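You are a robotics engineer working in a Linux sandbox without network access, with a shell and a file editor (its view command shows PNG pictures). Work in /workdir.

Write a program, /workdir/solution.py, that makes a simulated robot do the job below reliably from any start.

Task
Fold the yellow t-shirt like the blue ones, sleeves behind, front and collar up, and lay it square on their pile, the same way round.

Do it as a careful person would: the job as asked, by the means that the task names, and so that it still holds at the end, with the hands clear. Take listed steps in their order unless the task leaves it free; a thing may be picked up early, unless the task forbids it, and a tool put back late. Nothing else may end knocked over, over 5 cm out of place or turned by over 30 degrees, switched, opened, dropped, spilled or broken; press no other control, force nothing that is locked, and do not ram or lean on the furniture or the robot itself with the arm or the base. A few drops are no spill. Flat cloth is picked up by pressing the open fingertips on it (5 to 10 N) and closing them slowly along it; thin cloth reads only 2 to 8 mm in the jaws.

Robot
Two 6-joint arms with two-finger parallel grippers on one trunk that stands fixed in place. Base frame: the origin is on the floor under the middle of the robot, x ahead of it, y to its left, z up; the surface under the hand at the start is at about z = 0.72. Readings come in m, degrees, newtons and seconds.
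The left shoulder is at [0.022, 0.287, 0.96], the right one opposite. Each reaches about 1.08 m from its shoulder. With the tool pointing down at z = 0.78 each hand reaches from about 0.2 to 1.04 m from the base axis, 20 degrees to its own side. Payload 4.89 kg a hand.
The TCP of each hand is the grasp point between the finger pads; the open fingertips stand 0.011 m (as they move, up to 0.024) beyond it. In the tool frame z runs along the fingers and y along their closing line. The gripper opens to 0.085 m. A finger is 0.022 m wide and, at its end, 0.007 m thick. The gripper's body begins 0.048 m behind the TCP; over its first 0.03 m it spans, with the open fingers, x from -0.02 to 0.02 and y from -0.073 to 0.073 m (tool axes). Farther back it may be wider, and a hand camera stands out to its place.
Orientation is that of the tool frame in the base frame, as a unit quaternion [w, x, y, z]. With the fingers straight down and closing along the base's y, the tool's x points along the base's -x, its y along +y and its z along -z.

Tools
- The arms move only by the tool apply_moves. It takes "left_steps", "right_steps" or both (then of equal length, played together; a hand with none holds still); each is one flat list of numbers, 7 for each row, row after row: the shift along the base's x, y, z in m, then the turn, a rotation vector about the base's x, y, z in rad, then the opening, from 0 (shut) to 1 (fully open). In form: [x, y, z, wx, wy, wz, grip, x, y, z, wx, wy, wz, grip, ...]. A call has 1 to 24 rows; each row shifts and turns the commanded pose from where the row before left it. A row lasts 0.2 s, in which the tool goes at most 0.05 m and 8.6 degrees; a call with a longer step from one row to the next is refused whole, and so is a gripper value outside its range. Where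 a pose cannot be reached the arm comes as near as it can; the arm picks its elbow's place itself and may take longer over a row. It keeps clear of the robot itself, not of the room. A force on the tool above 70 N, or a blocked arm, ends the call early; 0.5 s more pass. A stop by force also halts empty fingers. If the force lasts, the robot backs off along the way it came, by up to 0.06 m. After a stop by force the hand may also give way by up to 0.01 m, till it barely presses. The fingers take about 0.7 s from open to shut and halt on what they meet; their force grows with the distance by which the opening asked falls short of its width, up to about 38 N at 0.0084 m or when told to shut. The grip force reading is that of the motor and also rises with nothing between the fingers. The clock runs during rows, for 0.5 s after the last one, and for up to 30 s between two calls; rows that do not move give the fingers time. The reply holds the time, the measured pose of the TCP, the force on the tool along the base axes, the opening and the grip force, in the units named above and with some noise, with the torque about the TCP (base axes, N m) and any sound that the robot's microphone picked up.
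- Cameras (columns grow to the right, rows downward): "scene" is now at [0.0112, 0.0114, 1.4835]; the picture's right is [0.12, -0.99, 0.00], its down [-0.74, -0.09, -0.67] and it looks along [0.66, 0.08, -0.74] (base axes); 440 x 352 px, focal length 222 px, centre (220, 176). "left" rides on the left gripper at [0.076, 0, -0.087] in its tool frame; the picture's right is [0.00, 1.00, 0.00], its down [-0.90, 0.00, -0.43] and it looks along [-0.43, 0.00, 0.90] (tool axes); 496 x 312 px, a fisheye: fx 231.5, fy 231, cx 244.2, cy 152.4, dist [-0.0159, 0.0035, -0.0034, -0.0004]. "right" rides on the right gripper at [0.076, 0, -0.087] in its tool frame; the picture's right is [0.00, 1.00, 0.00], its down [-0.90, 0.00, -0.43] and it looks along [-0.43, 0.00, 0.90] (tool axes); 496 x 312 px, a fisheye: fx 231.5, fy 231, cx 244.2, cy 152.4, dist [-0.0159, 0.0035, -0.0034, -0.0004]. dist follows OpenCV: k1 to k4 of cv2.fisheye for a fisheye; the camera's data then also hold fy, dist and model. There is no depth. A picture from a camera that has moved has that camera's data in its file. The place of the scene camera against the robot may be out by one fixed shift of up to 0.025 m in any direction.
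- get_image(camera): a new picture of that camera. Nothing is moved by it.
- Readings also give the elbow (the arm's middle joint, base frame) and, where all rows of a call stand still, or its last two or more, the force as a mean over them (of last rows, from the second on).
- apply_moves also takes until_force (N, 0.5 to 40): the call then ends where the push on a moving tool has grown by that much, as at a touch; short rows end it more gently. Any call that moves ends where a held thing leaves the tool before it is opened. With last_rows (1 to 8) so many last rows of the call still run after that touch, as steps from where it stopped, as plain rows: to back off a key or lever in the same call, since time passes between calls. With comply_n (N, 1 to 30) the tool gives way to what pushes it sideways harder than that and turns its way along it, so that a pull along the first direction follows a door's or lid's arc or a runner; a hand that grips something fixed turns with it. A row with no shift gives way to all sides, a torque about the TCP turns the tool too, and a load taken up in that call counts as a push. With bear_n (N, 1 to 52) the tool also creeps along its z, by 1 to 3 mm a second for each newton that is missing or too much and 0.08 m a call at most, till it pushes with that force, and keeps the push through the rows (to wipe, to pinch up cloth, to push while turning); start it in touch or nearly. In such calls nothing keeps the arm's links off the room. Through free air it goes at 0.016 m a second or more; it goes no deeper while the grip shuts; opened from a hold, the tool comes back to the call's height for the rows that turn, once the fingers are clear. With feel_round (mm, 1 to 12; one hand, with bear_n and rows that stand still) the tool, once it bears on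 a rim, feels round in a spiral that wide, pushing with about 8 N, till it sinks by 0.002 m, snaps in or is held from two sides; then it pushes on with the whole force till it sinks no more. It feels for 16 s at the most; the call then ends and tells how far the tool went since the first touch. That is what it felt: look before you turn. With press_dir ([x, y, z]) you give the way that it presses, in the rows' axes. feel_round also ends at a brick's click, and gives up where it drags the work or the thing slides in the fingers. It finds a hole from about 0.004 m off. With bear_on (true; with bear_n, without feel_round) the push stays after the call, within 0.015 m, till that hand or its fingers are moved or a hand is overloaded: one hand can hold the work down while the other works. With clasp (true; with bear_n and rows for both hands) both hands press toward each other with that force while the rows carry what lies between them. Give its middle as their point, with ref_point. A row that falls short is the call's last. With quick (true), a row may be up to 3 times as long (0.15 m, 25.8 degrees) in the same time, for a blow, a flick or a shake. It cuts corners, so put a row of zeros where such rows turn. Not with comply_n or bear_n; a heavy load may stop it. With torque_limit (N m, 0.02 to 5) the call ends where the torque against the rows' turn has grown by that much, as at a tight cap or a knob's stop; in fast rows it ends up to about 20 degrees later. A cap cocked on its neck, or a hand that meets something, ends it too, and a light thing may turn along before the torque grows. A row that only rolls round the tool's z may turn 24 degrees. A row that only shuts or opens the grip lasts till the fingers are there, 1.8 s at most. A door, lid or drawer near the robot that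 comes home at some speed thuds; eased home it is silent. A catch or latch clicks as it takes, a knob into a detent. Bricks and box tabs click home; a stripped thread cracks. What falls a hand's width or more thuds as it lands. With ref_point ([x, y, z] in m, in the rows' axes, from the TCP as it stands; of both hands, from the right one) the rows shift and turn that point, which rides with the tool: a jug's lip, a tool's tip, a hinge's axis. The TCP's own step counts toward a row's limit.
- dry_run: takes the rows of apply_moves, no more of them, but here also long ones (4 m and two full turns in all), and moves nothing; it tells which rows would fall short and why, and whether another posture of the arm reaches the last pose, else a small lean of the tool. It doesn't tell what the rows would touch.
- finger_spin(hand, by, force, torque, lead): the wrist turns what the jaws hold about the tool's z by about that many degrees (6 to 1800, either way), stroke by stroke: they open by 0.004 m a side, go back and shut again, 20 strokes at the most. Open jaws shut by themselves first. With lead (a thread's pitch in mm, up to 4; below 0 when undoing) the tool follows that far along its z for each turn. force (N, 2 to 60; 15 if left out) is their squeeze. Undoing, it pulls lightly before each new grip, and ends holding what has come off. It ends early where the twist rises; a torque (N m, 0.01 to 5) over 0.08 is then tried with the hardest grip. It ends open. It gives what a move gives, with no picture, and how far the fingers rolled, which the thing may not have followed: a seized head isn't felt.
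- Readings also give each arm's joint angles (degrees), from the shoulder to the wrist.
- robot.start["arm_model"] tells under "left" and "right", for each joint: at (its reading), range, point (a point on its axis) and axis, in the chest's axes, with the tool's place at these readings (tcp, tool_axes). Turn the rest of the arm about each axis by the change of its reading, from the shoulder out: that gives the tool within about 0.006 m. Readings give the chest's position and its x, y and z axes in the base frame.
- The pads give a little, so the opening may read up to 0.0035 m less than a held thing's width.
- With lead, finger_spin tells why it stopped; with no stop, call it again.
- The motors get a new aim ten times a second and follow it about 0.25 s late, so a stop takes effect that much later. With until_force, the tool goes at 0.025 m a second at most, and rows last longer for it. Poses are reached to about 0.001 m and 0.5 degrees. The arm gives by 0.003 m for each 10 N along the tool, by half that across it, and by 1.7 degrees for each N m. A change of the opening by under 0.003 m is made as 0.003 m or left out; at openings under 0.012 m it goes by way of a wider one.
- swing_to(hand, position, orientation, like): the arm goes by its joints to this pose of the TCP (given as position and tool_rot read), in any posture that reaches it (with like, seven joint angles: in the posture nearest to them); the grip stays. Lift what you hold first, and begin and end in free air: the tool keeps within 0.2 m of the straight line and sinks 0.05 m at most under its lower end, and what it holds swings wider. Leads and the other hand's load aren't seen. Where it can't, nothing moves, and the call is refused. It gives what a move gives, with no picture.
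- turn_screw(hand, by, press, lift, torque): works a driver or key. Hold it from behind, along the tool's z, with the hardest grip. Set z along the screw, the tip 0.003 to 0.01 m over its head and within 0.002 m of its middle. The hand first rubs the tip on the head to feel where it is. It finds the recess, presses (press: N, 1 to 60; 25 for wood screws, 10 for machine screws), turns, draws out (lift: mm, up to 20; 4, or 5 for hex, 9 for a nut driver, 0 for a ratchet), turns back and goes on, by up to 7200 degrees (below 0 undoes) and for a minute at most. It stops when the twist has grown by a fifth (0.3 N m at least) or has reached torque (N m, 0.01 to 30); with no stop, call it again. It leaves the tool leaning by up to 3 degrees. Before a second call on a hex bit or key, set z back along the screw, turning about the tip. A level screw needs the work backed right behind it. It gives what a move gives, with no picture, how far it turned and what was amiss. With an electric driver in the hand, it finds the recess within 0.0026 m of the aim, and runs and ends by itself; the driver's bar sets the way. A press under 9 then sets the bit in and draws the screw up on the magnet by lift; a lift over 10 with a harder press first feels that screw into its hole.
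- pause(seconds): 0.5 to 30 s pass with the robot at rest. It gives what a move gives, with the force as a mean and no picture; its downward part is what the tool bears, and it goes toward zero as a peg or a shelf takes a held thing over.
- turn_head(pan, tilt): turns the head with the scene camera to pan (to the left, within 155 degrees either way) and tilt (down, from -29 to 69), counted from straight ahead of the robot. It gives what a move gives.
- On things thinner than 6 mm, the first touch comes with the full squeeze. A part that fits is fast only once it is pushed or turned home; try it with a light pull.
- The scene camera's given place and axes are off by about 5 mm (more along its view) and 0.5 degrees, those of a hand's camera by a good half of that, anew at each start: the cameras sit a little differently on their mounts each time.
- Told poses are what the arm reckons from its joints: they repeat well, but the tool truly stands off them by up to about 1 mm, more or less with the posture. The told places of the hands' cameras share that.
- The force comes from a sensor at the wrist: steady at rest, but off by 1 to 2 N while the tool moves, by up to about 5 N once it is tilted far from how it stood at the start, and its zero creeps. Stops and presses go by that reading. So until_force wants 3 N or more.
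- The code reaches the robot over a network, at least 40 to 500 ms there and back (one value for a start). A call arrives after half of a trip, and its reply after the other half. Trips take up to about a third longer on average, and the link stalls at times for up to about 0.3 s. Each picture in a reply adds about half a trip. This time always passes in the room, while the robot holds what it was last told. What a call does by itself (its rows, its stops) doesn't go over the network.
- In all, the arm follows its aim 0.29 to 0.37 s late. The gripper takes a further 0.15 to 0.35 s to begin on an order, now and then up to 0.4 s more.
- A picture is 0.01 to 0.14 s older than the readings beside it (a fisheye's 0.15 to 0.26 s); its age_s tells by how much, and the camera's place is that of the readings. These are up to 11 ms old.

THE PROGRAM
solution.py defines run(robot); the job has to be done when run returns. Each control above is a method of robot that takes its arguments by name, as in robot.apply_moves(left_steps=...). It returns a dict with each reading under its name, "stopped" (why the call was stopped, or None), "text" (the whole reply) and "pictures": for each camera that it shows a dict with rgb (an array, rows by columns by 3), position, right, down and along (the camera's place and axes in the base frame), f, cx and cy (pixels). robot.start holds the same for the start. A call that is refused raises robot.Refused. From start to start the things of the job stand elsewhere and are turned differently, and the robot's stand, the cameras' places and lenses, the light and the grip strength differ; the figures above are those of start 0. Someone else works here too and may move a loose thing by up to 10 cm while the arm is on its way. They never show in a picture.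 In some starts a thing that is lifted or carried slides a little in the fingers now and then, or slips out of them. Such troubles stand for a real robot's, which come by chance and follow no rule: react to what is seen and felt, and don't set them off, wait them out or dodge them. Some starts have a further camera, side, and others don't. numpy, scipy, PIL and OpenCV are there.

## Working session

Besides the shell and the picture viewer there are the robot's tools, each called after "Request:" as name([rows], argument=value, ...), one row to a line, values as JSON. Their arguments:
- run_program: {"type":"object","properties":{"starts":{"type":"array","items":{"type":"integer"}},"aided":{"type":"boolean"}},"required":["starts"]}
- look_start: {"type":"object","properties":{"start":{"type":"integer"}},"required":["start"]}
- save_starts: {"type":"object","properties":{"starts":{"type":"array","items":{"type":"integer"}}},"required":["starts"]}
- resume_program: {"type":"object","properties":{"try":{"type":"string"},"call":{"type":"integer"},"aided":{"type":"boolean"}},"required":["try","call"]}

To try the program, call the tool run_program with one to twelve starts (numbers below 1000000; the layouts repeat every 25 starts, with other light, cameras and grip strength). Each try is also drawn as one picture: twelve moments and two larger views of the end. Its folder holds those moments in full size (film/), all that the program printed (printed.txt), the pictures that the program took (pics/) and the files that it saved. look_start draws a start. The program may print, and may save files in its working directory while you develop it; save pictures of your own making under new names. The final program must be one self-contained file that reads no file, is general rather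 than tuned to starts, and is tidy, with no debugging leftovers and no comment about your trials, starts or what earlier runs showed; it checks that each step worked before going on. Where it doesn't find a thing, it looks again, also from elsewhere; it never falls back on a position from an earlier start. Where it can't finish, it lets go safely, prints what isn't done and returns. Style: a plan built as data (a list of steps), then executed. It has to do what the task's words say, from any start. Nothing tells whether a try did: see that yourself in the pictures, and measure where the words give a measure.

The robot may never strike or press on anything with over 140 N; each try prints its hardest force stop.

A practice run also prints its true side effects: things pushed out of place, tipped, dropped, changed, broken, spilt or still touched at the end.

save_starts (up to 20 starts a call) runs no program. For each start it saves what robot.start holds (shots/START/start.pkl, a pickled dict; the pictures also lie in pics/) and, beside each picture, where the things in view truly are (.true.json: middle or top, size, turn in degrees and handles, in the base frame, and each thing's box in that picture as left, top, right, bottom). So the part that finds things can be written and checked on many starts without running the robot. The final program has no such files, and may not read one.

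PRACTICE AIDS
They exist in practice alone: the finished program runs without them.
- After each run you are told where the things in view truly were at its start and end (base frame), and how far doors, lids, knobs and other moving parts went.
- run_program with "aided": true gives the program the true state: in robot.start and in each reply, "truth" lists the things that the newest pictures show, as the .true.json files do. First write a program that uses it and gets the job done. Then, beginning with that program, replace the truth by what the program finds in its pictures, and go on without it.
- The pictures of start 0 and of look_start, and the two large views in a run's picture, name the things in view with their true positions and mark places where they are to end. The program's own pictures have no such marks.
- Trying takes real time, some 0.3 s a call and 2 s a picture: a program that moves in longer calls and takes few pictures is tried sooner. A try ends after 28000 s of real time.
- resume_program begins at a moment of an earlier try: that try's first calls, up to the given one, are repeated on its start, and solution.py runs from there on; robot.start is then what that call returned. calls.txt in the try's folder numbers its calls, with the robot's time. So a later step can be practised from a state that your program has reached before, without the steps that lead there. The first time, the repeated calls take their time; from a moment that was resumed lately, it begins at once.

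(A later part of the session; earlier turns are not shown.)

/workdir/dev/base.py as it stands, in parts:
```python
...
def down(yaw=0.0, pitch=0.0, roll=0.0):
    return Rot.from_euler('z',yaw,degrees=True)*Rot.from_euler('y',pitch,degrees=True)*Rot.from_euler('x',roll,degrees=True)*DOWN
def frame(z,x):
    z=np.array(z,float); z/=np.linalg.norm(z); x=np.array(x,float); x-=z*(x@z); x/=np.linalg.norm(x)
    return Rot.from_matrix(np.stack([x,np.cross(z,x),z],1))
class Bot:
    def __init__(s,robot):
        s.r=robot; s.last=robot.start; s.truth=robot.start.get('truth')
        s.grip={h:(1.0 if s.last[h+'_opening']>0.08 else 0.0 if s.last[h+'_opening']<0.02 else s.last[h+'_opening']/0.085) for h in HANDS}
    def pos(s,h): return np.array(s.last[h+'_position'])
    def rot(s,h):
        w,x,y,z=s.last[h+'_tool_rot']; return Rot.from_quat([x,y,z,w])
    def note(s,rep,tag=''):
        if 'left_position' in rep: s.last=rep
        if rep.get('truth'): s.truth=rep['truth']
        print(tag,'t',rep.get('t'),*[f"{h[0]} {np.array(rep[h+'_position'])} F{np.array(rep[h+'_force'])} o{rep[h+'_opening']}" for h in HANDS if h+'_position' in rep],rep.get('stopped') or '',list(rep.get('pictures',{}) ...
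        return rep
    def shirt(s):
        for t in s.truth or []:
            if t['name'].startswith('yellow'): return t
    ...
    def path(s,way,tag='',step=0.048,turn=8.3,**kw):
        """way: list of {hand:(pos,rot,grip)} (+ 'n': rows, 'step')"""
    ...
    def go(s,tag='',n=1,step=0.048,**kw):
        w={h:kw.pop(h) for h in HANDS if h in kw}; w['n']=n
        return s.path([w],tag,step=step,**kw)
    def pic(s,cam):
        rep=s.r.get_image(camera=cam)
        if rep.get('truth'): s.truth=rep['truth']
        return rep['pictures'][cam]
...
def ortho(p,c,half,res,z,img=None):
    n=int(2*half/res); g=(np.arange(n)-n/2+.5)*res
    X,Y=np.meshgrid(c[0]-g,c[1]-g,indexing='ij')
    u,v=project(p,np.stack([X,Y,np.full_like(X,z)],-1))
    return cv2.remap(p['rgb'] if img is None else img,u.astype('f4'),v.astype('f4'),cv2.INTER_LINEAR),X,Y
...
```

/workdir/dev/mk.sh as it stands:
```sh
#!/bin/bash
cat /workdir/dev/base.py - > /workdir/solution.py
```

```bash
cd /workdir; ls runs; for d in $(ls -d runs/*_start* | tail -4); do echo $d; cut -c1-260 $d/printed.txt; done
```

```text
002_start1
004_start0
005_start0
005_start1
005_start11
005_start8
runs/005_start0
wall 17:48:47
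{'name': 'yellow t-shirt', 'centre': [0.673, -0.036, 0.745], 'corners': [[0.641, -0.151, 0.738], [0.798, 0.016, 0.724], [0.69, 0.092, 0.741], [0.583, -0.09, 0.731]], 'top_z': 0.794, 'own_corners': [[0.608, -0.018, 0.722], [0.665, -0.06, 0.747], [0.674, 0.047, 
 t 1.2 l [0.542 0.144 1.065] F[ 0.  -0.2 -0.1] o0.0851 r [ 0.616 -0.31   0.986] F[-0.1  0.   0.2] o0.0851  []
over t 3.5 l [0.542 0.145 1.065] F[0. 0. 0.] o0.0851 r [ 0.645 -0.126  0.79 ] F[0.3 0.  0.4] o0.0451  []
touch t 6.1 l [0.542 0.145 1.065] F[ 0.2  0.  -0.6] o0.0851 r [ 0.646 -0.125  0.755] F[-0.5  0.2  2.7] o0.0451 stopped in row 2 (right hand): the force on the tool changed by as much as was asked; the commanded pose now lies on the row's line, as far along as 
close t 9.9 l [0.542 0.145 1.065] F[ 0.  -0.1 -0.1] o0.0851 r [ 0.645 -0.126  0.757] F[0.1 0.3 1.2] o0.0039  []
lift t 13.2 l [0.503 0.29  0.985] F[-2.6  1.3 -1.3] o0.0851 r [ 0.65  -0.03   1.249] F[-0.5 -0.1 -0.8] o0.0039  []
{'name': 'yellow t-shirt', 'centre': [0.662, -0.027, 1.081], 'corners': [[0.727, -0.082, 1.134], [0.765, -0.022, 1.006], [0.573, 0.024, 0.918], [0.592, -0.076, 1.016]], 'top_z': 1.246, 'own_corners': [[0.65, -0.037, 1.028], [0.586, 0.013, 0.895], [0.671, -0.02
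grab t 18.7 l [0.586 0.013 0.913] F[-2.2  1.  -1.6] o0.0025 r [ 0.65  -0.029  1.249] F[ 0.1  0.6 -0.5] o0.0039  []
swap t 22.0 l [0.65 0.1  1.2 ] F[-1.9  1.  -1.5] o0.0025 r [ 0.65  -0.121  1.15 ] F[-0.2  1.2  0.6] o0.0851  []
up t 26.5 l [0.65 0.05 1.42] F[-2.1  1.4 -1.3] o0.0025 r [ 0.488 -0.288  0.995] F[ 2.  -1.2  0. ] o0.0851  []
{'name': 'yellow t-shirt', 'centre': [0.671, 0.024, 1.179], 'corners': [[0.667, -0.049, 0.991], [0.76, 0.056, 1.007], [0.664, 0.128, 1.128], [0.574, 0.004, 1.147]], 'top_z': 1.44, 'own_corners': [[0.675, 0.095, 1.185], [0.643, 0.052, 1.4], [0.667, 0.118, 1.117
wall 17:52:47 240.58902788162231
runs/005_start1
wall 17:48:46
{'name': 'yellow t-shirt', 'centre': [0.612, 0.037, 0.745], 'corners': [[0.631, -0.08, 0.738], [0.705, 0.136, 0.724], [0.575, 0.161, 0.741], [0.553, -0.049, 0.731]], 'top_z': 0.794, 'own_corners': [[0.546, 0.026, 0.722], [0.614, 0.012, 0.747], [0.579, 0.114, 0
 t 1.3 l [0.639 0.229 1.053] F[-0.1  0.1  0.1] o0.0851 r [ 0.643 -0.257  0.995] F[-0.1  0.1  0. ] o0.0851  []
over t 4.0 l [0.639 0.229 1.053] F[ 0.4 -0.2 -0.1] o0.0851 r [0.594 0.129 0.791] F[-0.1  0.5  0.3] o0.0449  []
touch t 6.6 l [0.639 0.229 1.053] F[0.4 0.  0.2] o0.0851 r [0.594 0.13  0.756] F[0.  0.4 3.1] o0.0452 stopped in row 2 (right hand): the force on the tool changed by as much as was asked; the commanded pose now lies on the row's line, as far along as the tool 
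close t 15.4 l [0.639 0.229 1.053] F[ 0.4 -0.2  0.1] o0.0851 r [0.595 0.13  0.758] F[ 0.1 -0.2  2.6] o0.0083  []
lift t 18.8 l [0.508 0.296 0.985] F[-0.6 -1.2  1.5] o0.0851 r [ 0.65  -0.03   1.248] F[ 0.2  0.  -0.5] o0.0053  []
{'name': 'yellow t-shirt', 'centre': [0.65, -0.034, 1.084], 'corners': [[0.589, -0.11, 0.982], [0.714, -0.064, 0.956], [0.743, 0.059, 1.026], [0.611, 0.047, 1.047]], 'top_z': 1.243, 'own_corners': [[0.618, -0.03, 0.962], [0.636, -0.02, 1.086], [0.619, 0.039, 1
grab t 28.2 l [ 0.645 -0.103  0.93 ] F[-1.8 -1.3  1.4] o0.0026 r [ 0.65  -0.03   1.249] F[ 0.1  0.  -0.5] o0.0053  []
swap t 31.8 l [0.65 0.1  1.2 ] F[-0.7 -1.2  0.9] o0.0026 r [ 0.65 -0.12  1.15] F[ 0.3 -0.1 -0.1] o0.0851  []
up t 37.0 l [0.65  0.051 1.42 ] F[-1.7 -1.4  0.3] o0.0026 r [ 0.482 -0.281  0.984] F[0.  1.  3.4] o0.0851  []
{'name': 'yellow t-shirt', 'centre': [0.665, 0.023, 1.19], 'corners': [[0.629, -0.054, 1.104], [0.729, -0.027, 1.023], [0.724, 0.084, 1.255], [0.596, 0.054, 0.98]], 'top_z': 1.438, 'own_corners': [[0.61, 0.034, 1.129], [0.612, 0.054, 0.966], [0.719, -0.036, 0.
wall 17:55:12 385.90715050697327
runs/005_start11
wall 17:48:45
{'name': 'yellow t-shirt', 'centre': [0.74, 0.071, 0.745], 'corners': [[0.72, -0.046, 0.738], [0.859, 0.136, 0.724], [0.744, 0.2, 0.741], [0.657, 0.008, 0.731]], 'top_z': 0.793, 'own_corners': [[0.673, 0.082, 0.722], [0.734, 0.047, 0.747], [0.732, 0.154, 0.721
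 t 1.2 l [0.512 0.228 1.028] F[-0.1  0.   0.1] o0.0851 r [ 0.568 -0.235  1.077] F[-0.1  0.1  0.1] o0.0851  []
over t 3.7 l [0.759 0.158 0.79 ] F[0.2 0.2 0.3] o0.0448 r [ 0.568 -0.235  1.077] F[-0.4  0.2  0. ] o0.0851  []
touch t 6.4 l [0.76  0.158 0.75 ] F[0.6 0.3 2.4] o0.0448 r [ 0.568 -0.235  1.077] F[-0.5 -0.1 -0.1] o0.0851 stopped in row 2 (left hand): the force on the tool changed by as much as was asked; the commanded pose now lies on the row's line, as far along as the 
close t 19.9 l [0.76  0.158 0.752] F[-1.1 -0.5  1.5] o0.0065 r [ 0.568 -0.235  1.077] F[-0.2  0.1  0. ] o0.0851  []
lift t 22.9 l [ 0.619 -0.031  1.25 ] F[-0.6 -0.2 -1.1] o0.0059 r [ 0.55 -0.35  1.15] F[-0.2  0.1 -0.5] o0.0851  []
{'name': 'yellow t-shirt', 'centre': [0.6, -0.044, 1.105], 'corners': [[0.712, -0.068, 1.029], [0.729, -0.022, 1.032], [0.577, 0.031, 1.058], [0.501, -0.084, 1.007]], 'top_z': 1.252, 'own_corners': [[0.572, -0.029, 0.988], [0.599, -0.034, 1.114], [0.578, 0.021
lay t 29.2 l [0.62  0.449 0.78 ] F[-0.1  0.2  0. ] o0.0059 r [ 0.58  -0.002  1.081] F[ 0.6  0.1 -0.2] o0.0851  []
{'name': 'yellow t-shirt', 'centre': [0.583, 0.371, 0.69], 'corners': [[0.58, 0.218, 0.723], [0.7, 0.257, 0.722], [0.625, 0.471, 0.745], [0.53, 0.448, 0.62]], 'top_z': 0.782, 'own_corners': [[0.584, 0.379, 0.552], [0.567, 0.379, 0.704], [0.578, 0.364, 0.699], 
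tip [0.553 0.189] [0.325 0.946]
over t 33.2 l [0.621 0.449 0.78 ] F[-0.2  0.  -0.2] o0.0059 r [0.561 0.21  0.765] F[-0.3 -0.2  0.7] o0.0448  []
touch t 35.1 l [0.62  0.449 0.78 ] F[-0.2 -0.2 -0.1] o0.0059 r [0.56  0.211 0.742] F[-0.7  0.2  1.1] o0.0448 stopped in row 1 (right hand): the force on the tool changed by as much as was asked; the commanded pose now lies on the row's line, as far along as th
close t 38.5 l [0.62  0.449 0.78 ] F[-0.5 -0.2 -0.1] o0.0059 r [0.56  0.21  0.745] F[ 0.  -0.3  0.1] o0.0  []
lift t 43.5 l [0.55 0.5  1.1 ] F[-0.1 -0.2 -0.3] o0.0848 r [0.62 0.1  1.35] F[-0.5  0.  -0.3] o0.0  []
{'name': 'yellow t-shirt', 'centre': [0.559, 0.352, 0.019], 'corners': [[0.619, 0.158, 0.004], [0.662, 0.501, 0.004], [0.563, 0.508, 0.035], [0.451, 0.244, 0.004]], 'top_z': 0.078, 'own_corners': [[0.542, 0.395, 0.002], [0.657, 0.468, 0.002], [0.611, 0.337, 0.
wall 17:55:08 382.8621253967285
runs/005_start8
wall 17:48:48
{'name': 'yellow t-shirt', 'centre': [0.715, -0.007, 0.745], 'corners': [[0.7, -0.125, 0.738], [0.832, 0.062, 0.724], [0.679, 0.109, 0.724], [0.634, -0.074, 0.731]], 'top_z': 0.793, 'own_corners': [[0.648, 0.001, 0.722], [0.71, -0.032, 0.747], [0.704, 0.075, 0
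 t 1.3 l [0.648 0.221 1.057] F[0.  0.  0.1] o0.0851 r [ 0.587 -0.314  1.077] F[-0.1  0.   0.2] o0.0851  []
over t 4.2 l [ 0.691 -0.099  0.791] F[-0.3  0.   0.5] o0.0448 r [ 0.586 -0.314  1.077] F[-0.2 -0.3  0.2] o0.0851  []
touch t 7.0 l [ 0.691 -0.098  0.755] F[-0.3  0.   2.9] o0.0448 r [ 0.586 -0.314  1.077] F[-0.1 -0.4  0. ] o0.0851 stopped in row 2 (left hand): the force on the tool changed by as much as was asked; the commanded pose now lies on the row's line, as far along a
close t 15.9 l [ 0.691 -0.098  0.757] F[0.2 0.2 2.6] o0.0084 r [ 0.586 -0.314  1.077] F[-0.1 -0.5  0.6] o0.0851  []
lift t 19.1 l [ 0.619 -0.031  1.248] F[-0.4  0.2 -0.7] o0.0047 r [ 0.55 -0.35  1.15] F[-0.2  0.  -0.2] o0.0851  []
{'name': 'yellow t-shirt', 'centre': [0.63, -0.028, 1.077], 'corners': [[0.624, -0.101, 1.039], [0.741, -0.015, 1.008], [0.664, 0.036, 0.975], [0.521, -0.005, 0.935]], 'top_z': 1.247, 'own_corners': [[0.648, -0.086, 1.044], [0.539, -0.018, 0.908], [0.629, -0.0
lay t 24.7 l [0.619 0.451 0.78 ] F[-0.3  0.2  0.6] o0.0051 r [0.579 0.001 1.08 ] F[ 0.3 -1.  -0.6] o0.0851  []
{'name': 'yellow t-shirt', 'centre': [0.627, 0.326, 0.74], 'corners': [[0.63, 0.137, 0.726], [0.691, 0.4, 0.732], [0.592, 0.456, 0.736], [0.498, 0.239, 0.722]], 'top_z': 0.784, 'own_corners': [[0.626, 0.28, 0.774], [0.539, 0.173, 0.728], [0.64, 0.144, 0.723], 
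tip [0.631 0.139] [0.037 0.999]
over t 28.9 l [0.619 0.451 0.78 ] F[-0.2  0.1  0. ] o0.0051 r [0.632 0.161 0.765] F[0.1 0.  0.2] o0.0456  []
touch t 31.0 l [0.619 0.451 0.78 ] F[0.3 0.1 0.1] o0.0051 r [0.633 0.161 0.745] F[-0.5 -0.6  2.1] o0.0456 stopped in row 1 (right hand): the force on the tool changed by as much as was asked; the commanded pose now lies on the row's line, as far along as the t
close t 35.4 l [0.619 0.451 0.78 ] F[-0.2 -0.1  0.3] o0.0051 r [0.632 0.161 0.748] F[0.2 0.  3.1] o0.0036  []
lift t 41.0 l [0.549 0.5   1.1  ] F[-0.3  0.4 -0.1] o0.0851 r [0.619 0.099 1.35 ] F[ 0.6  1.1 -0.7] o0.0036  []
{'name': 'yellow t-shirt', 'centre': [0.651, 0.122, 1.113], 'corners': [[0.639, 0.008, 1.188], [0.691, 0.04, 1.144], [0.692, 0.201, 1.041], [0.586, 0.187, 1.008]], 'top_z': 1.349, 'own_corners': [[0.599, 0.16, 0.879], [0.619, 0.041, 1.034], [0.611, 0.108, 1.32
wall 17:55:57 429.6790909767151
```

```bash
cd /workdir; cat > dev/mont.py <<'E'
import sys,cv2,numpy as np,glob,os
def mont(files,out,cols=4,w=480,h=320):
    ims=[]
    for f in files:
        i=cv2.imread(f) if isinstance(f,str) else f
        s=min(w/i.shape[1],h/i.shape[0]); i=cv2.resize(i,None,fx=s,fy=s,interpolation=cv2.INTER_AREA if s<1 else cv2.INTER_CUBIC)
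        t=np.zeros((h,w,3),'u1'); t[:min(h,i.shape[0]),:min(w,i.shape[1])]=i[:h,:w]
        if isinstance(f,str): cv2.putText(t,f.replace('runs/','').replace('/pics','').replace('.png','').replace('start','s'),(3,14),0,0.45,(0,0,255),1)
        ims.append(t)
    while len(ims)%cols: ims.append(np.zeros((h,w,3),'u1'))
    cv2.imwrite(out,np.vstack([np.hstack(ims[r:r+cols]) for r in range(0,len(ims),cols)]))
if __name__=='__main__':
    mont(sys.argv[4:],'/workdir/pics/a.png',int(sys.argv[1]),int(sys.argv[2]),int(sys.argv[3]))
E
python3 dev/mont.py 4 480 340 $(ls runs/005_start{0,1,8}/pics/*.png | grep -v 000_)
```

```text
(no output)
```

View /workdir/pics/a.png

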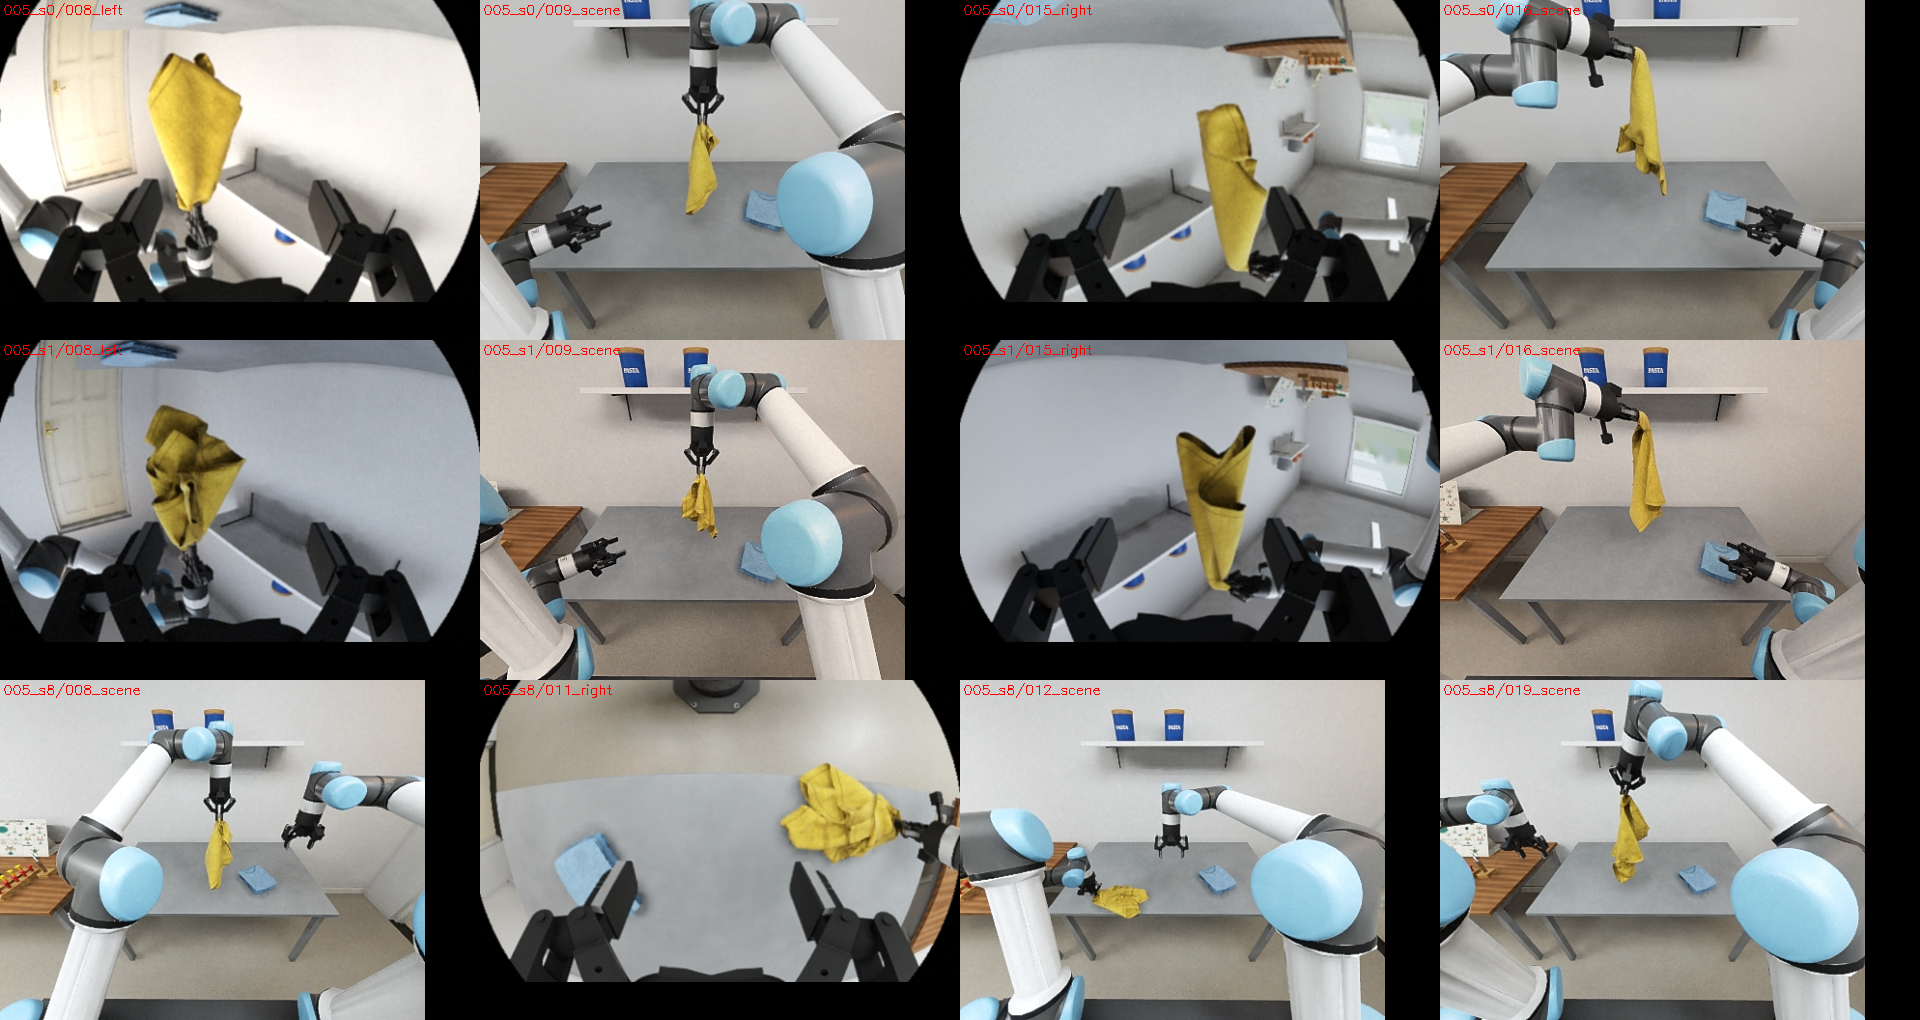

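```bash
cd /workdir; python3 - <<'E'
import sys; sys.path.insert(0,'dev')
from base import *; import pickle,json
from mont import mont
ims=[]
for s in [0,1,3,7,9,10,11,12,16,21,17,2]:
    d=pickle.load(open(f'shots/{s}/start.pkl','rb'))
    row=[]
    for cam in ['scene','left','right']:
        im,X,Y=ortho(d['pictures'][cam],(0.6,0),1.2,0.005,0.72)
        im=im[80:400].copy()
        def px(x,y): return (int(240-y/0.005),int(160-(x-0.6)/0.005))
        for sg in (1,-1): cv2.circle(im,px(0.06,0.42*sg),int(0.9/0.005),(255,0,0),1)
        for x in (0.5,1.0): cv2.line(im,px(x,-0.05),px(x,0.05),(0,0,255),1)
        cv2.putText(im,str(s),(5,20),0,0.7,(255,0,0),2)
        row.append(im[...,::-1])
    ims+=row
mont(ims,'pics/a.png',6,330,220)
E
```

```text
(no output)
```

View /workdir/pics/a.png

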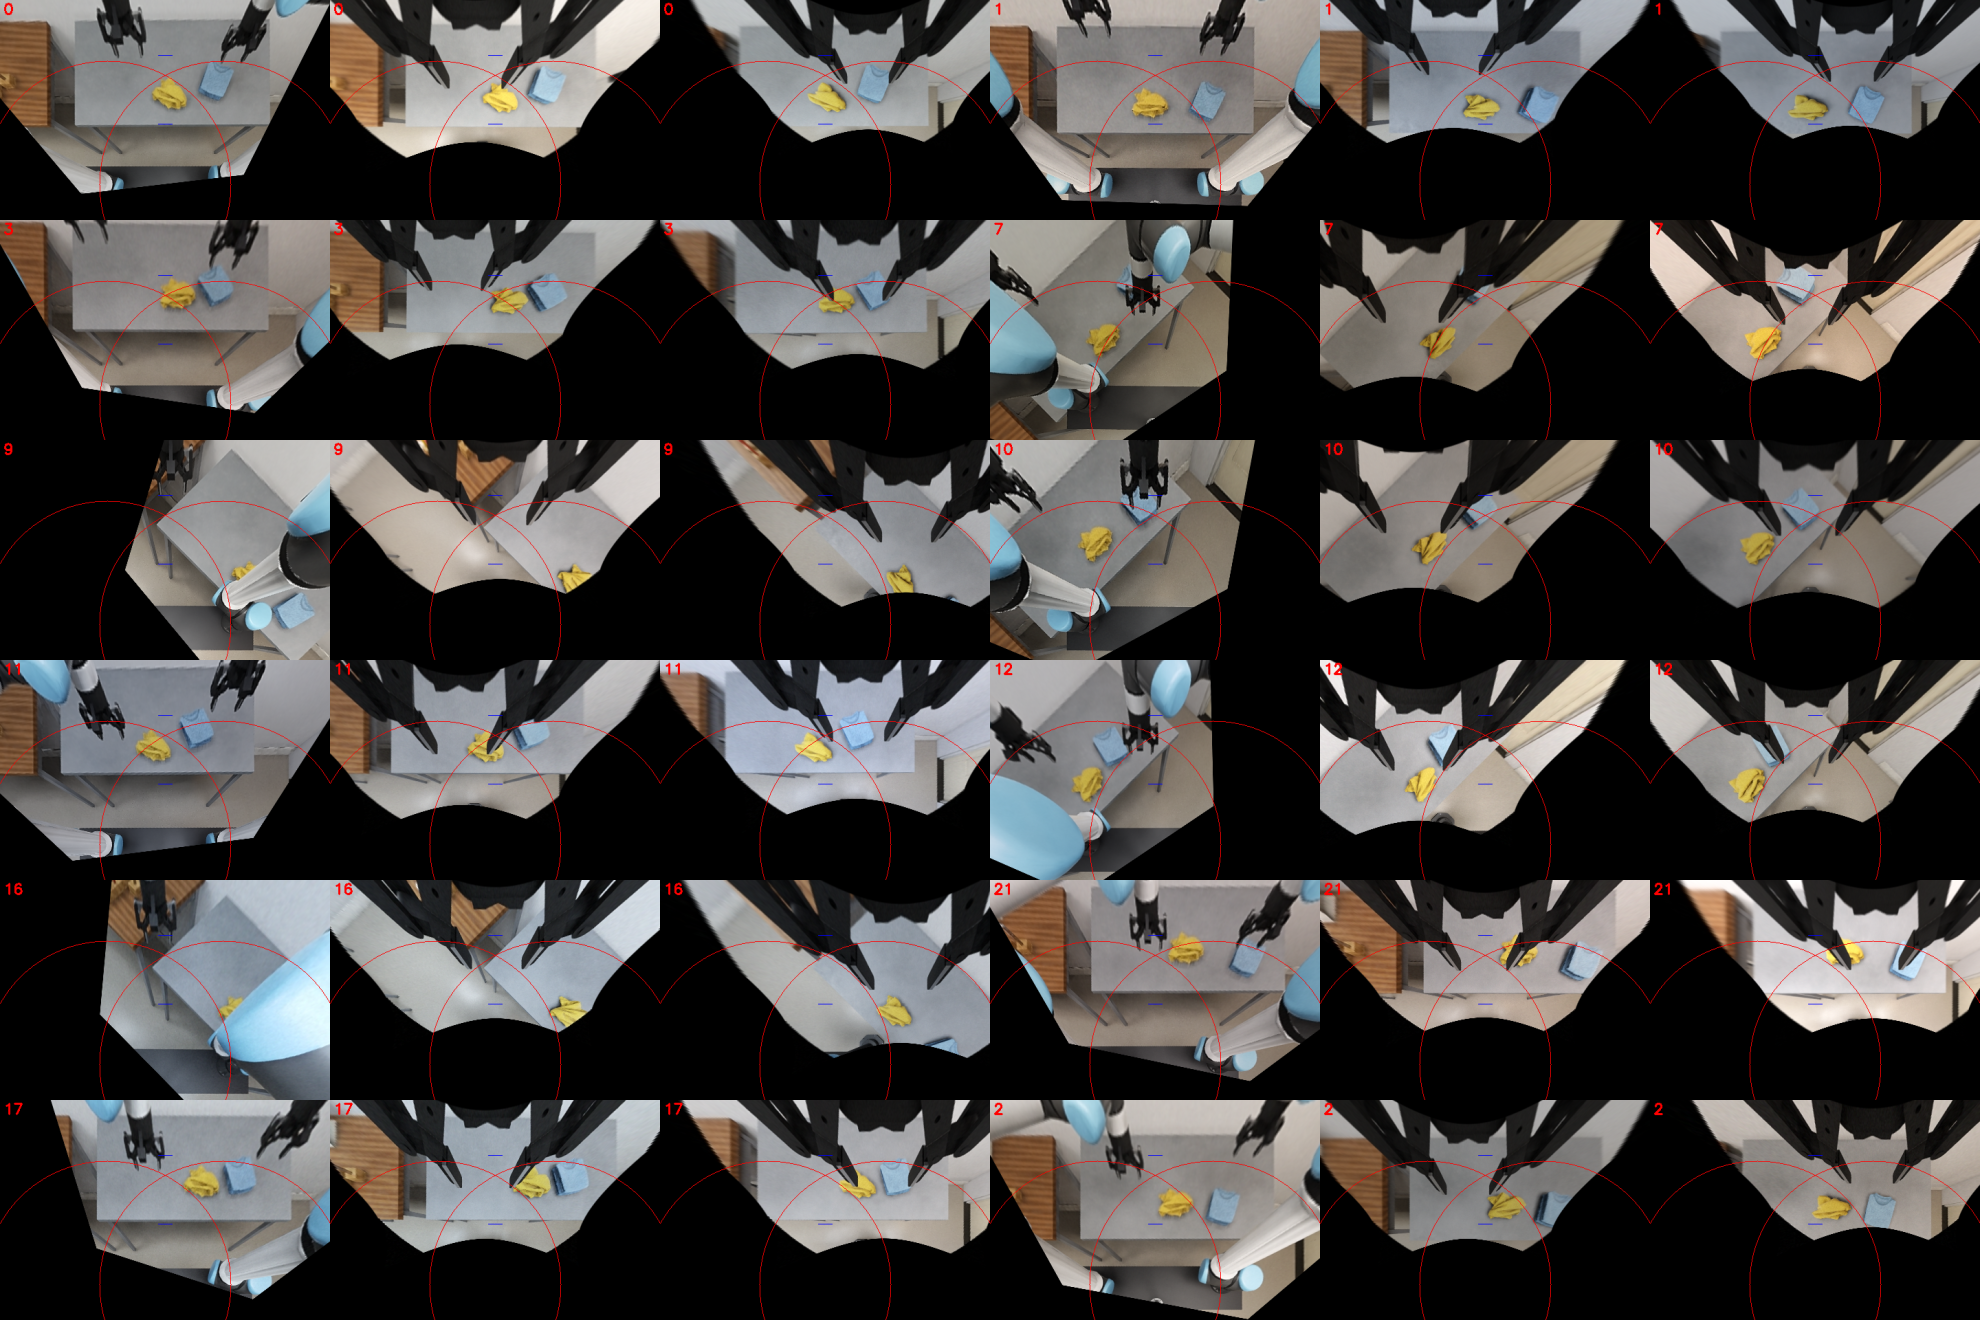

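```bash
cd /workdir; python3 - <<'E'
import re
s=open('dev/base.py').read()
s=s.replace("""        print(tag,'t',rep.get('t'),""","""        log(tag,'t',rep.get('t'),""").replace("rep.get('stopped') or '',list(rep.get('pictures',{})))","(rep.get('stopped') or '')[:60],*[l for l in rep['text'].split('\\n') if 'reach' in l or 'sound' in l or 'heard' in l])")
s=s.replace("class Bot:","def log(*a):\n    with open('log.txt','a') as f: print(*a,file=f)\nclass Bot:")
open('dev/base.py','w').write(s)
E
dev/mk.sh <<'E'
def run(robot):
    t0=time.time(); print('wall',time.strftime('%X'))
    b=Bot(robot); b.pic('scene'); s=b.shirt(); oc=np.array(s['own_corners'])
    held=int(np.argmax(oc[:,2])); k=held^1; W=0.41 if held>1 else 0.25
    if held<2:
        b.go('turn',left=([0.65,0.05,1.3],Rot.from_euler('z',70,degrees=True)*b.rot('left')))
        b.pic('scene'); oc=np.array(b.shirt()['own_corners']); log(oc)
    p=oc[k]+[0,0,0.012]; z=np.array([0.6,0.8,0])
    b.path([{'right':(p-0.14*z,)},{'right':(p,),'step':0.03},{'right':(None,None,0)}],'grab')
    fl=frame([0.7,-0.2,-0.7],[0,0,-1]); fr=frame([0.7,0.2,-0.7],[0,0,-1])
    b.go('spread',left=([0.86,0.05+W/2,1.15],fl),right=([0.86,0.05-W/2,1.15],fr))
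    b.pic('scene'); log(b.shirt())
    b.path([{'left':([0.86,0.05+W/2,1.08],),'right':([0.86,0.05-W/2,1.08],)},{'left':([0.55,0.05+W/2,0.8],),'right':([0.55,0.05-W/2,0.8],)},{'left':([0.5,0.05+W/2,0.765],),'right':([0.5,0.05-W/2,0.765],)}],'lay')
    b.path([{'left':(None,None,0.5),'right':(None,None,0.5)},{'left':([0.45,0.3,0.85],),'right':([0.45,-0.2,0.85],)},{'left':([0.68,0.2,1.1],down(0,15),1),'right':([0.6,-0.15,1.1],down(0,10),1)}],'up')
    for c in ('left','right','scene'): b.pic(c)
    print(b.shirt())
    print('wall',time.strftime('%X'),time.time()-t0)
E
```

```text
(no output)
```

Request:
resume_program(try="005_start1", call=12, aided=true)

```text
start 1: the program ran to its end; ended at 46 s after 10 calls; force stops 0; side effects: none; picture: runs/006_start1/film.png
truly, at the start (base frame, m): yellow t-shirt middle [0.612, 0.037, 0.745], its own corners (two of the hem, then the upper outer ends) [[0.546, 0.026, 0.722], [0.614, 0.012, 0.747], [0.579, 0.114, 0.721], [0.602, -0.042, 0.721]], the middle of its top edge [0.672, 0.119, 0.721], 21% lying open; folded blue t-shirt middle [0.639, -0.362, 0.751], turned -115.0 degrees; folded blue t-shirt middle [0.637, -0.353, 0.73], turned -118.0 degrees
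truly, at the end (base frame, m): yellow t-shirt middle [0.753, 0.018, 0.742], its own corners (two of the hem, then the upper outer ends) [[0.645, 0.01, 0.737], [0.624, 0.083, 0.722], [0.68, -0.021, 0.721], [0.869, 0.028, 0.759]], the middle of its top edge [0.787, 0.07, 0.721], 27% lying open; folded blue t-shirt middle [0.639, -0.362, 0.751], turned -115.0 degrees; folded blue t-shirt middle [0.637, -0.353, 0.73], turned -118.0 degrees
wall 18:02:59
{'name': 'yellow t-shirt', 'centre': [0.753, 0.018, 0.742], 'corners': [[0.643, -0.06, 0.728], [0.893, -0.045, 0.732], [0.912, 0.03, 0.731], [0.611, 0.1, 0.722]], 'top_z': 0.791, 'own_corners': [[0.645, 0.01, 0.737], [0.624, 0.083, 0.722], [0.68, -0.021, 0.721], [0.869, 0.027, 0.759]], 'lies_open': 0.27, 'neck': [0.787, 0.07, 0.722]}
wall 18:03:53 54.486018657684326
```

Request:
resume_program(try="005_start0", call=12, aided=true)

```text
start 0: the program ran to its end; ended at 40 s after 11 calls; force stops 0; side effects: none; picture: runs/007_start0/film.png
truly, at the start (base frame, m): yellow t-shirt middle [0.673, -0.036, 0.745], its own corners (two of the hem, then the upper outer ends) [[0.608, -0.018, 0.722], [0.665, -0.06, 0.747], [0.674, 0.047, 0.721], [0.631, -0.104, 0.721]], the middle of its top edge [0.761, 0.014, 0.721], 21% lying open; folded blue t-shirt middle [0.777, -0.357, 0.751], turned -111.0 degrees; folded blue t-shirt middle [0.775, -0.349, 0.73], turned -114.0 degrees
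truly, at the end (base frame, m): yellow t-shirt middle [0.748, 0.171, 0.738], its own corners (two of the hem, then the upper outer ends) [[0.659, 0.203, 0.722], [0.498, 0.168, 0.723], [0.797, 0.237, 0.721], [0.832, 0.044, 0.722]], the middle of its top edge [0.889, 0.232, 0.722], 36% lying open; folded blue t-shirt middle [0.775, -0.349, 0.73], turned -114.0 degrees; folded blue t-shirt middle [0.777, -0.357, 0.751], turned -111.0 degrees
wall 18:07:27
{'name': 'yellow t-shirt', 'centre': [0.748, 0.171, 0.738], 'corners': [[0.824, 0.038, 0.735], [0.926, 0.237, 0.722], [0.495, 0.19, 0.722], [0.498, 0.168, 0.723]], 'top_z': 0.781, 'own_corners': [[0.659, 0.203, 0.722], [0.498, 0.168, 0.723], [0.797, 0.237, 0.721], [0.832, 0.044, 0.722]], 'lies_open': 0.36, 'neck': [0.889, 0.232, 0.722]}
wall 18:08:50 83.07569408416748
```

```bash
cd /workdir; ls runs; ls runs/00[67]*
```

```text
002_start1
004_start0
005_start0
005_start1
005_start11
005_start8
006_start1
007_start0
runs/006_start1:
calls.txt
film
film.png
log.txt
pics
printed.txt
solution.py

runs/007_start0:
calls.txt
film
film.png
log.txt
pics
printed.txt
solution.py
```

```bash
cd /workdir; cut -c1-250 runs/006_start1/log.txt runs/007_start0/log.txt | grep -v "^{"; python3 dev/mont.py 5 380 300 $(ls runs/006_start1/pics/*scene.png runs/007_start0/pics/*scene.png| grep -v 000_) runs/007_start0/film/0[24]*
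```

```text
grab t 38.8 l [0.65  0.051 1.42 ] F[-1.7 -1.4 -0.2] o0.0026 r [ 0.484 -0.28   0.985] F[0.1 0.7 3.7] o0.0851  right hand out of reach, approached as far as the arm can: row 1 (row 1: the arm can't take that pose from this posture; short by 0.038 m and
spread t 40.5 l [0.674 0.073 1.39 ] F[-1.5 -1.   0.5] o0.0026 r [ 0.485 -0.28   0.986] F[0.5 0.4 3.6] o0.0  right hand out of reach, approached as far as the arm can: row 1 (row 1: the arm can't take that pose from this posture; short by 0.046 m and 
lay t 42.0 l [0.693 0.094 1.355] F[-1.9 -1.2  0.8] o0.0026 r [ 0.489 -0.279  0.987] F[-0.1  0.7  3.7] o0.0  right hand out of reach, approached as far as the arm can: row 1 (row 1: the arm can't take that pose from this posture; short by 0.041 m and 
up t 43.9 l [0.675 0.109 1.316] F[-1.3 -1.3  0.6] o0.0429 r [ 0.487 -0.275  0.98 ] F[0.6 0.8 3.9] o0.0429  right hand out of reach, approached as far as the arm can: row 2 (row 2: the arm would meet the robot's body; short by 0.005 m and 0.0 degrees)
up t 45.5 l [0.728 0.086 1.374] F[-1.  -1.   0.7] o0.0851 r [ 0.522 -0.264  1.038] F[0.6 0.  2.5] o0.0851 
turn t 29.4 l [0.649 0.05  1.3  ] F[-1.1  0.6  0.2] o0.0025 r [ 0.487 -0.288  0.995] F[ 1.9 -0.4  0.5] o0.0851 
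[[0.609 0.087 1.064]
 [0.644 0.045 1.28 ]
 [0.589 0.095 0.997]
 [0.737 0.002 0.841]]
grab t 30.5 l [0.65 0.05 1.3 ] F[-0.9  0.8  0. ] o0.0025 r [ 0.488 -0.288  0.995] F[ 1.8 -0.7  0.3] o0.0851  right hand out of reach, approached as far as the arm can: row 1 (row 1: the arm would meet the robot's body; short by 0.046 m and 0.0 degree
spread t 33.7 l [0.86  0.175 1.15 ] F[-1.7  1.1 -0.4] o0.0025 r [ 0.86  -0.074  1.149] F[1.2 0.1 0.2] o0.0 
lay t 37.3 l [0.5   0.175 0.765] F[-1.3  0.9  0. ] o0.0025 r [ 0.501 -0.076  0.766] F[ 1.  -0.1  0.1] o0.0 
up t 39.6 l [0.462 0.272 0.831] F[-1.4  1.1 -0.1] o0.0423 r [ 0.449 -0.199  0.85 ] F[1.7 0.1 0.6] o0.0423  left hand out of reach, approached as far as the arm can: row 5 (row 5: the arm would meet the robot's body; short by 0.036 m and 0.0 degrees)
```

View /workdir/pics/a.png

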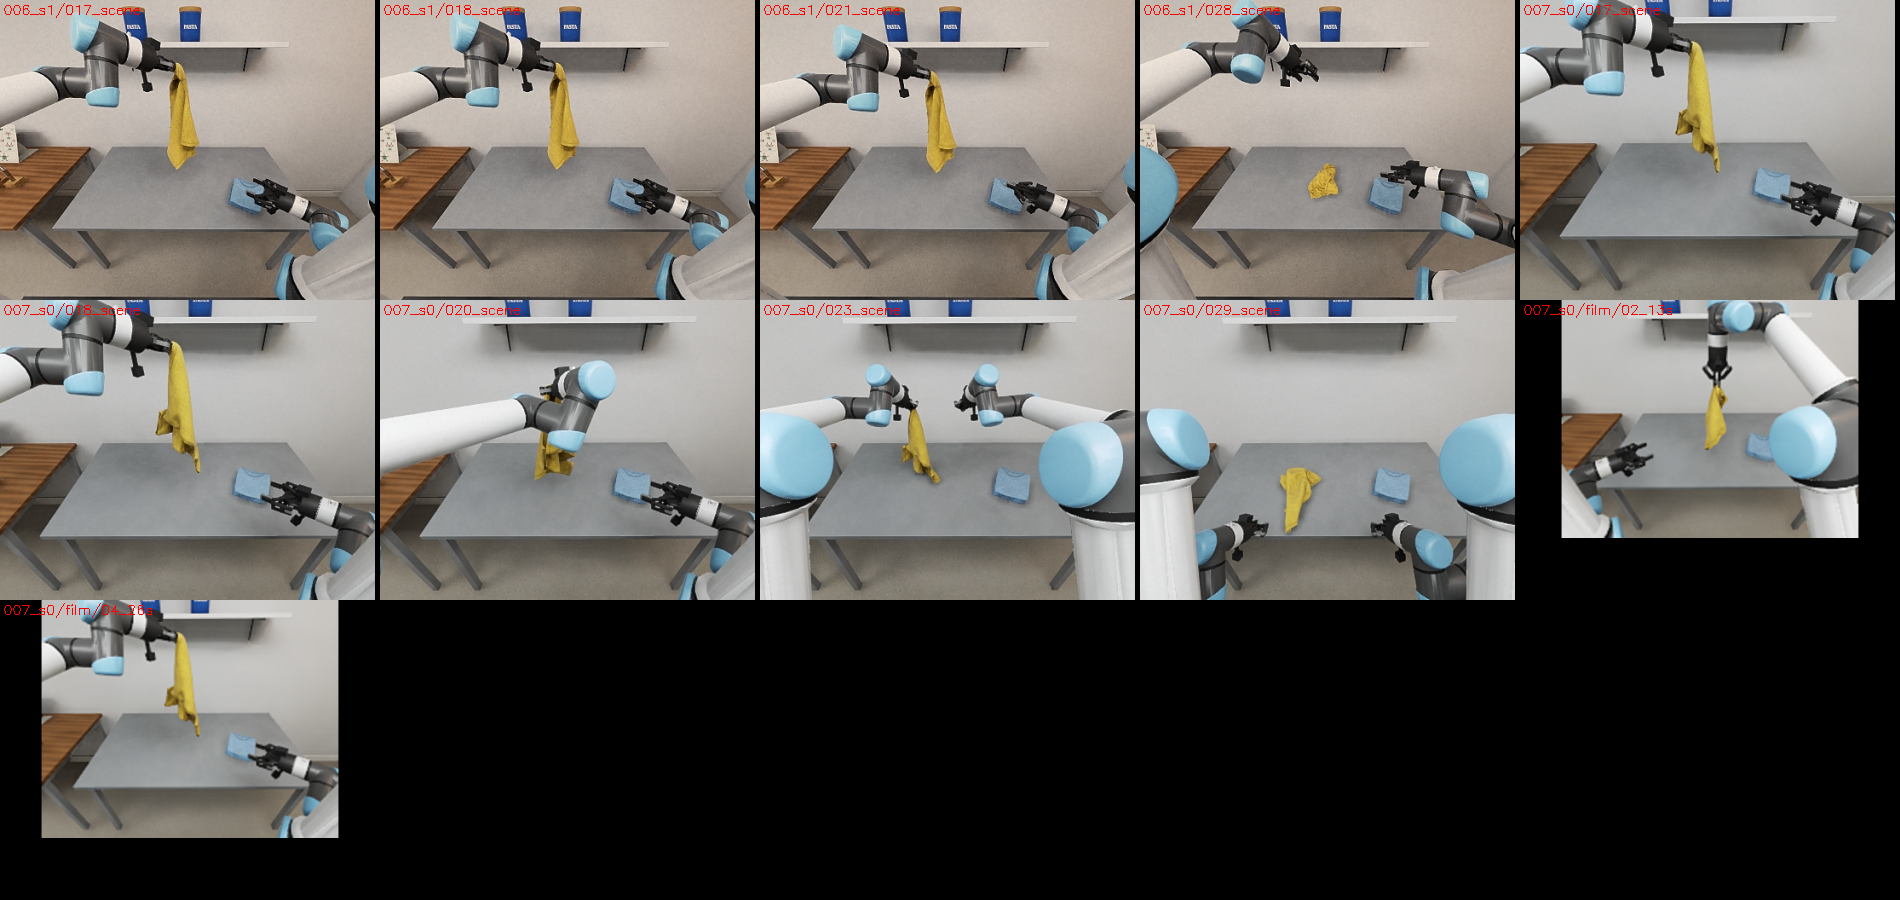

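```bash
cd /workdir; python3 - <<'E'
import pickle,numpy as np,cv2
ims=[];
for s in range(25):
    d=pickle.load(open(f'shots/{s}/start.pkl','rb'))
    ims+=[d['pictures'][h]['rgb'] for h in ('left','right')]
    if 'side' in d['pictures']: print(s,{k:v for k,v in d['pictures']['side'].items() if k!='rgb'},d['pictures']['side']['rgb'].shape)
A=np.stack(ims).astype('f4').mean(-1)
m=(A<70).mean(0)
im=np.dstack([A.mean(0)]*3).astype('u1'); im[(m>0.15)&(m<0.85)]=(0,0,255)
im=cv2.resize(im,None,fx=2,fy=2,interpolation=cv2.INTER_NEAREST)
for x in range(0,496,50): cv2.line(im,(2*x,0),(2*x,624),(0,255,0),1); cv2.putText(im,str(x),(2*x,12),0,.45,(255,0,0))
for y in range(0,312,50): cv2.line(im,(0,2*y),(992,2*y),(0,255,0),1); cv2.putText(im,str(y),(0,2*y),0,.45,(255,0,0))
cv2.imwrite('pics/a.png',im)
E
```

```text
7 {'position': array([ 9.7341, -4.574 ,  2.2797]), 'right': array([-0.3504,  0.9366,  0.    ]), 'down': array([ 0.7261,  0.2716, -0.6317]), 'along': array([-0.5916, -0.2213, -0.7752]), 'f': 668.4, 'cx': 371.7, 'cy': 244.1, 'fy': 667.7, 'dist': array([ 0.0472, -0.0059,  0.001 ,  0.0001,  0.    ]), 'model': 'radial', 'age_s': 0.104} (496, 744, 3)
9 {'position': array([ -3.3676, -10.2382,   1.6945]), 'right': array([0.7307, 0.6827, 0.    ]), 'down': array([ 0.2611, -0.2795, -0.924 ]), 'along': array([-0.6308,  0.6752, -0.3825]), 'f': 668.4, 'cx': 371.7, 'cy': 244.1, 'fy': 667.7, 'dist': array([ 0.0472, -0.0059,  0.001 ,  0.0001,  0.    ]), 'model': 'radial', 'age_s': 0.102} (496, 744, 3)
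15 {'position': array([ 5.0422, -9.5476,  1.6708]), 'right': array([-0.0144,  0.9999,  0.    ]), 'down': array([ 0.3529,  0.0051, -0.9357]), 'along': array([-0.9356, -0.0135, -0.3529]), 'f': 668.4, 'cx': 371.7, 'cy': 244.1, 'fy': 667.7, 'dist': array([ 0.0472, -0.0059,  0.001 ,  0.0001,  0.    ]), 'model': 'radial', 'age_s': 0.081} (496, 744, 3)
17 {'position': array([ 5.0652, -9.5458,  1.9299]), 'right': array([-0.0339,  0.9994,  0.    ]), 'down': array([ 0.4314,  0.0147, -0.9021]), 'along': array([-0.9015, -0.0306, -0.4316]), 'f': 668.4, 'cx': 371.7, 'cy': 244.1, 'fy': 667.7, 'dist': array([ 0.0472, -0.0059,  0.001 ,  0.0001,  0.    ]), 'model': 'radial', 'age_s': 0.087} (496, 744, 3)
23 {'position': array([ 4.6805, -9.8981,  1.6255]), 'right': array([0.0934, 0.9956, 0.    ]), 'down': array([ 0.3879, -0.0364, -0.921 ]), 'along': array([-0.917 ,  0.086 , -0.3896]), 'f': 668.4, 'cx': 371.7, 'cy': 244.1, 'fy': 667.7, 'dist': array([ 0.0472, -0.0059,  0.001 ,  0.0001,  0.    ]), 'model': 'radial', 'age_s': 0.03} (496, 744, 3)
```

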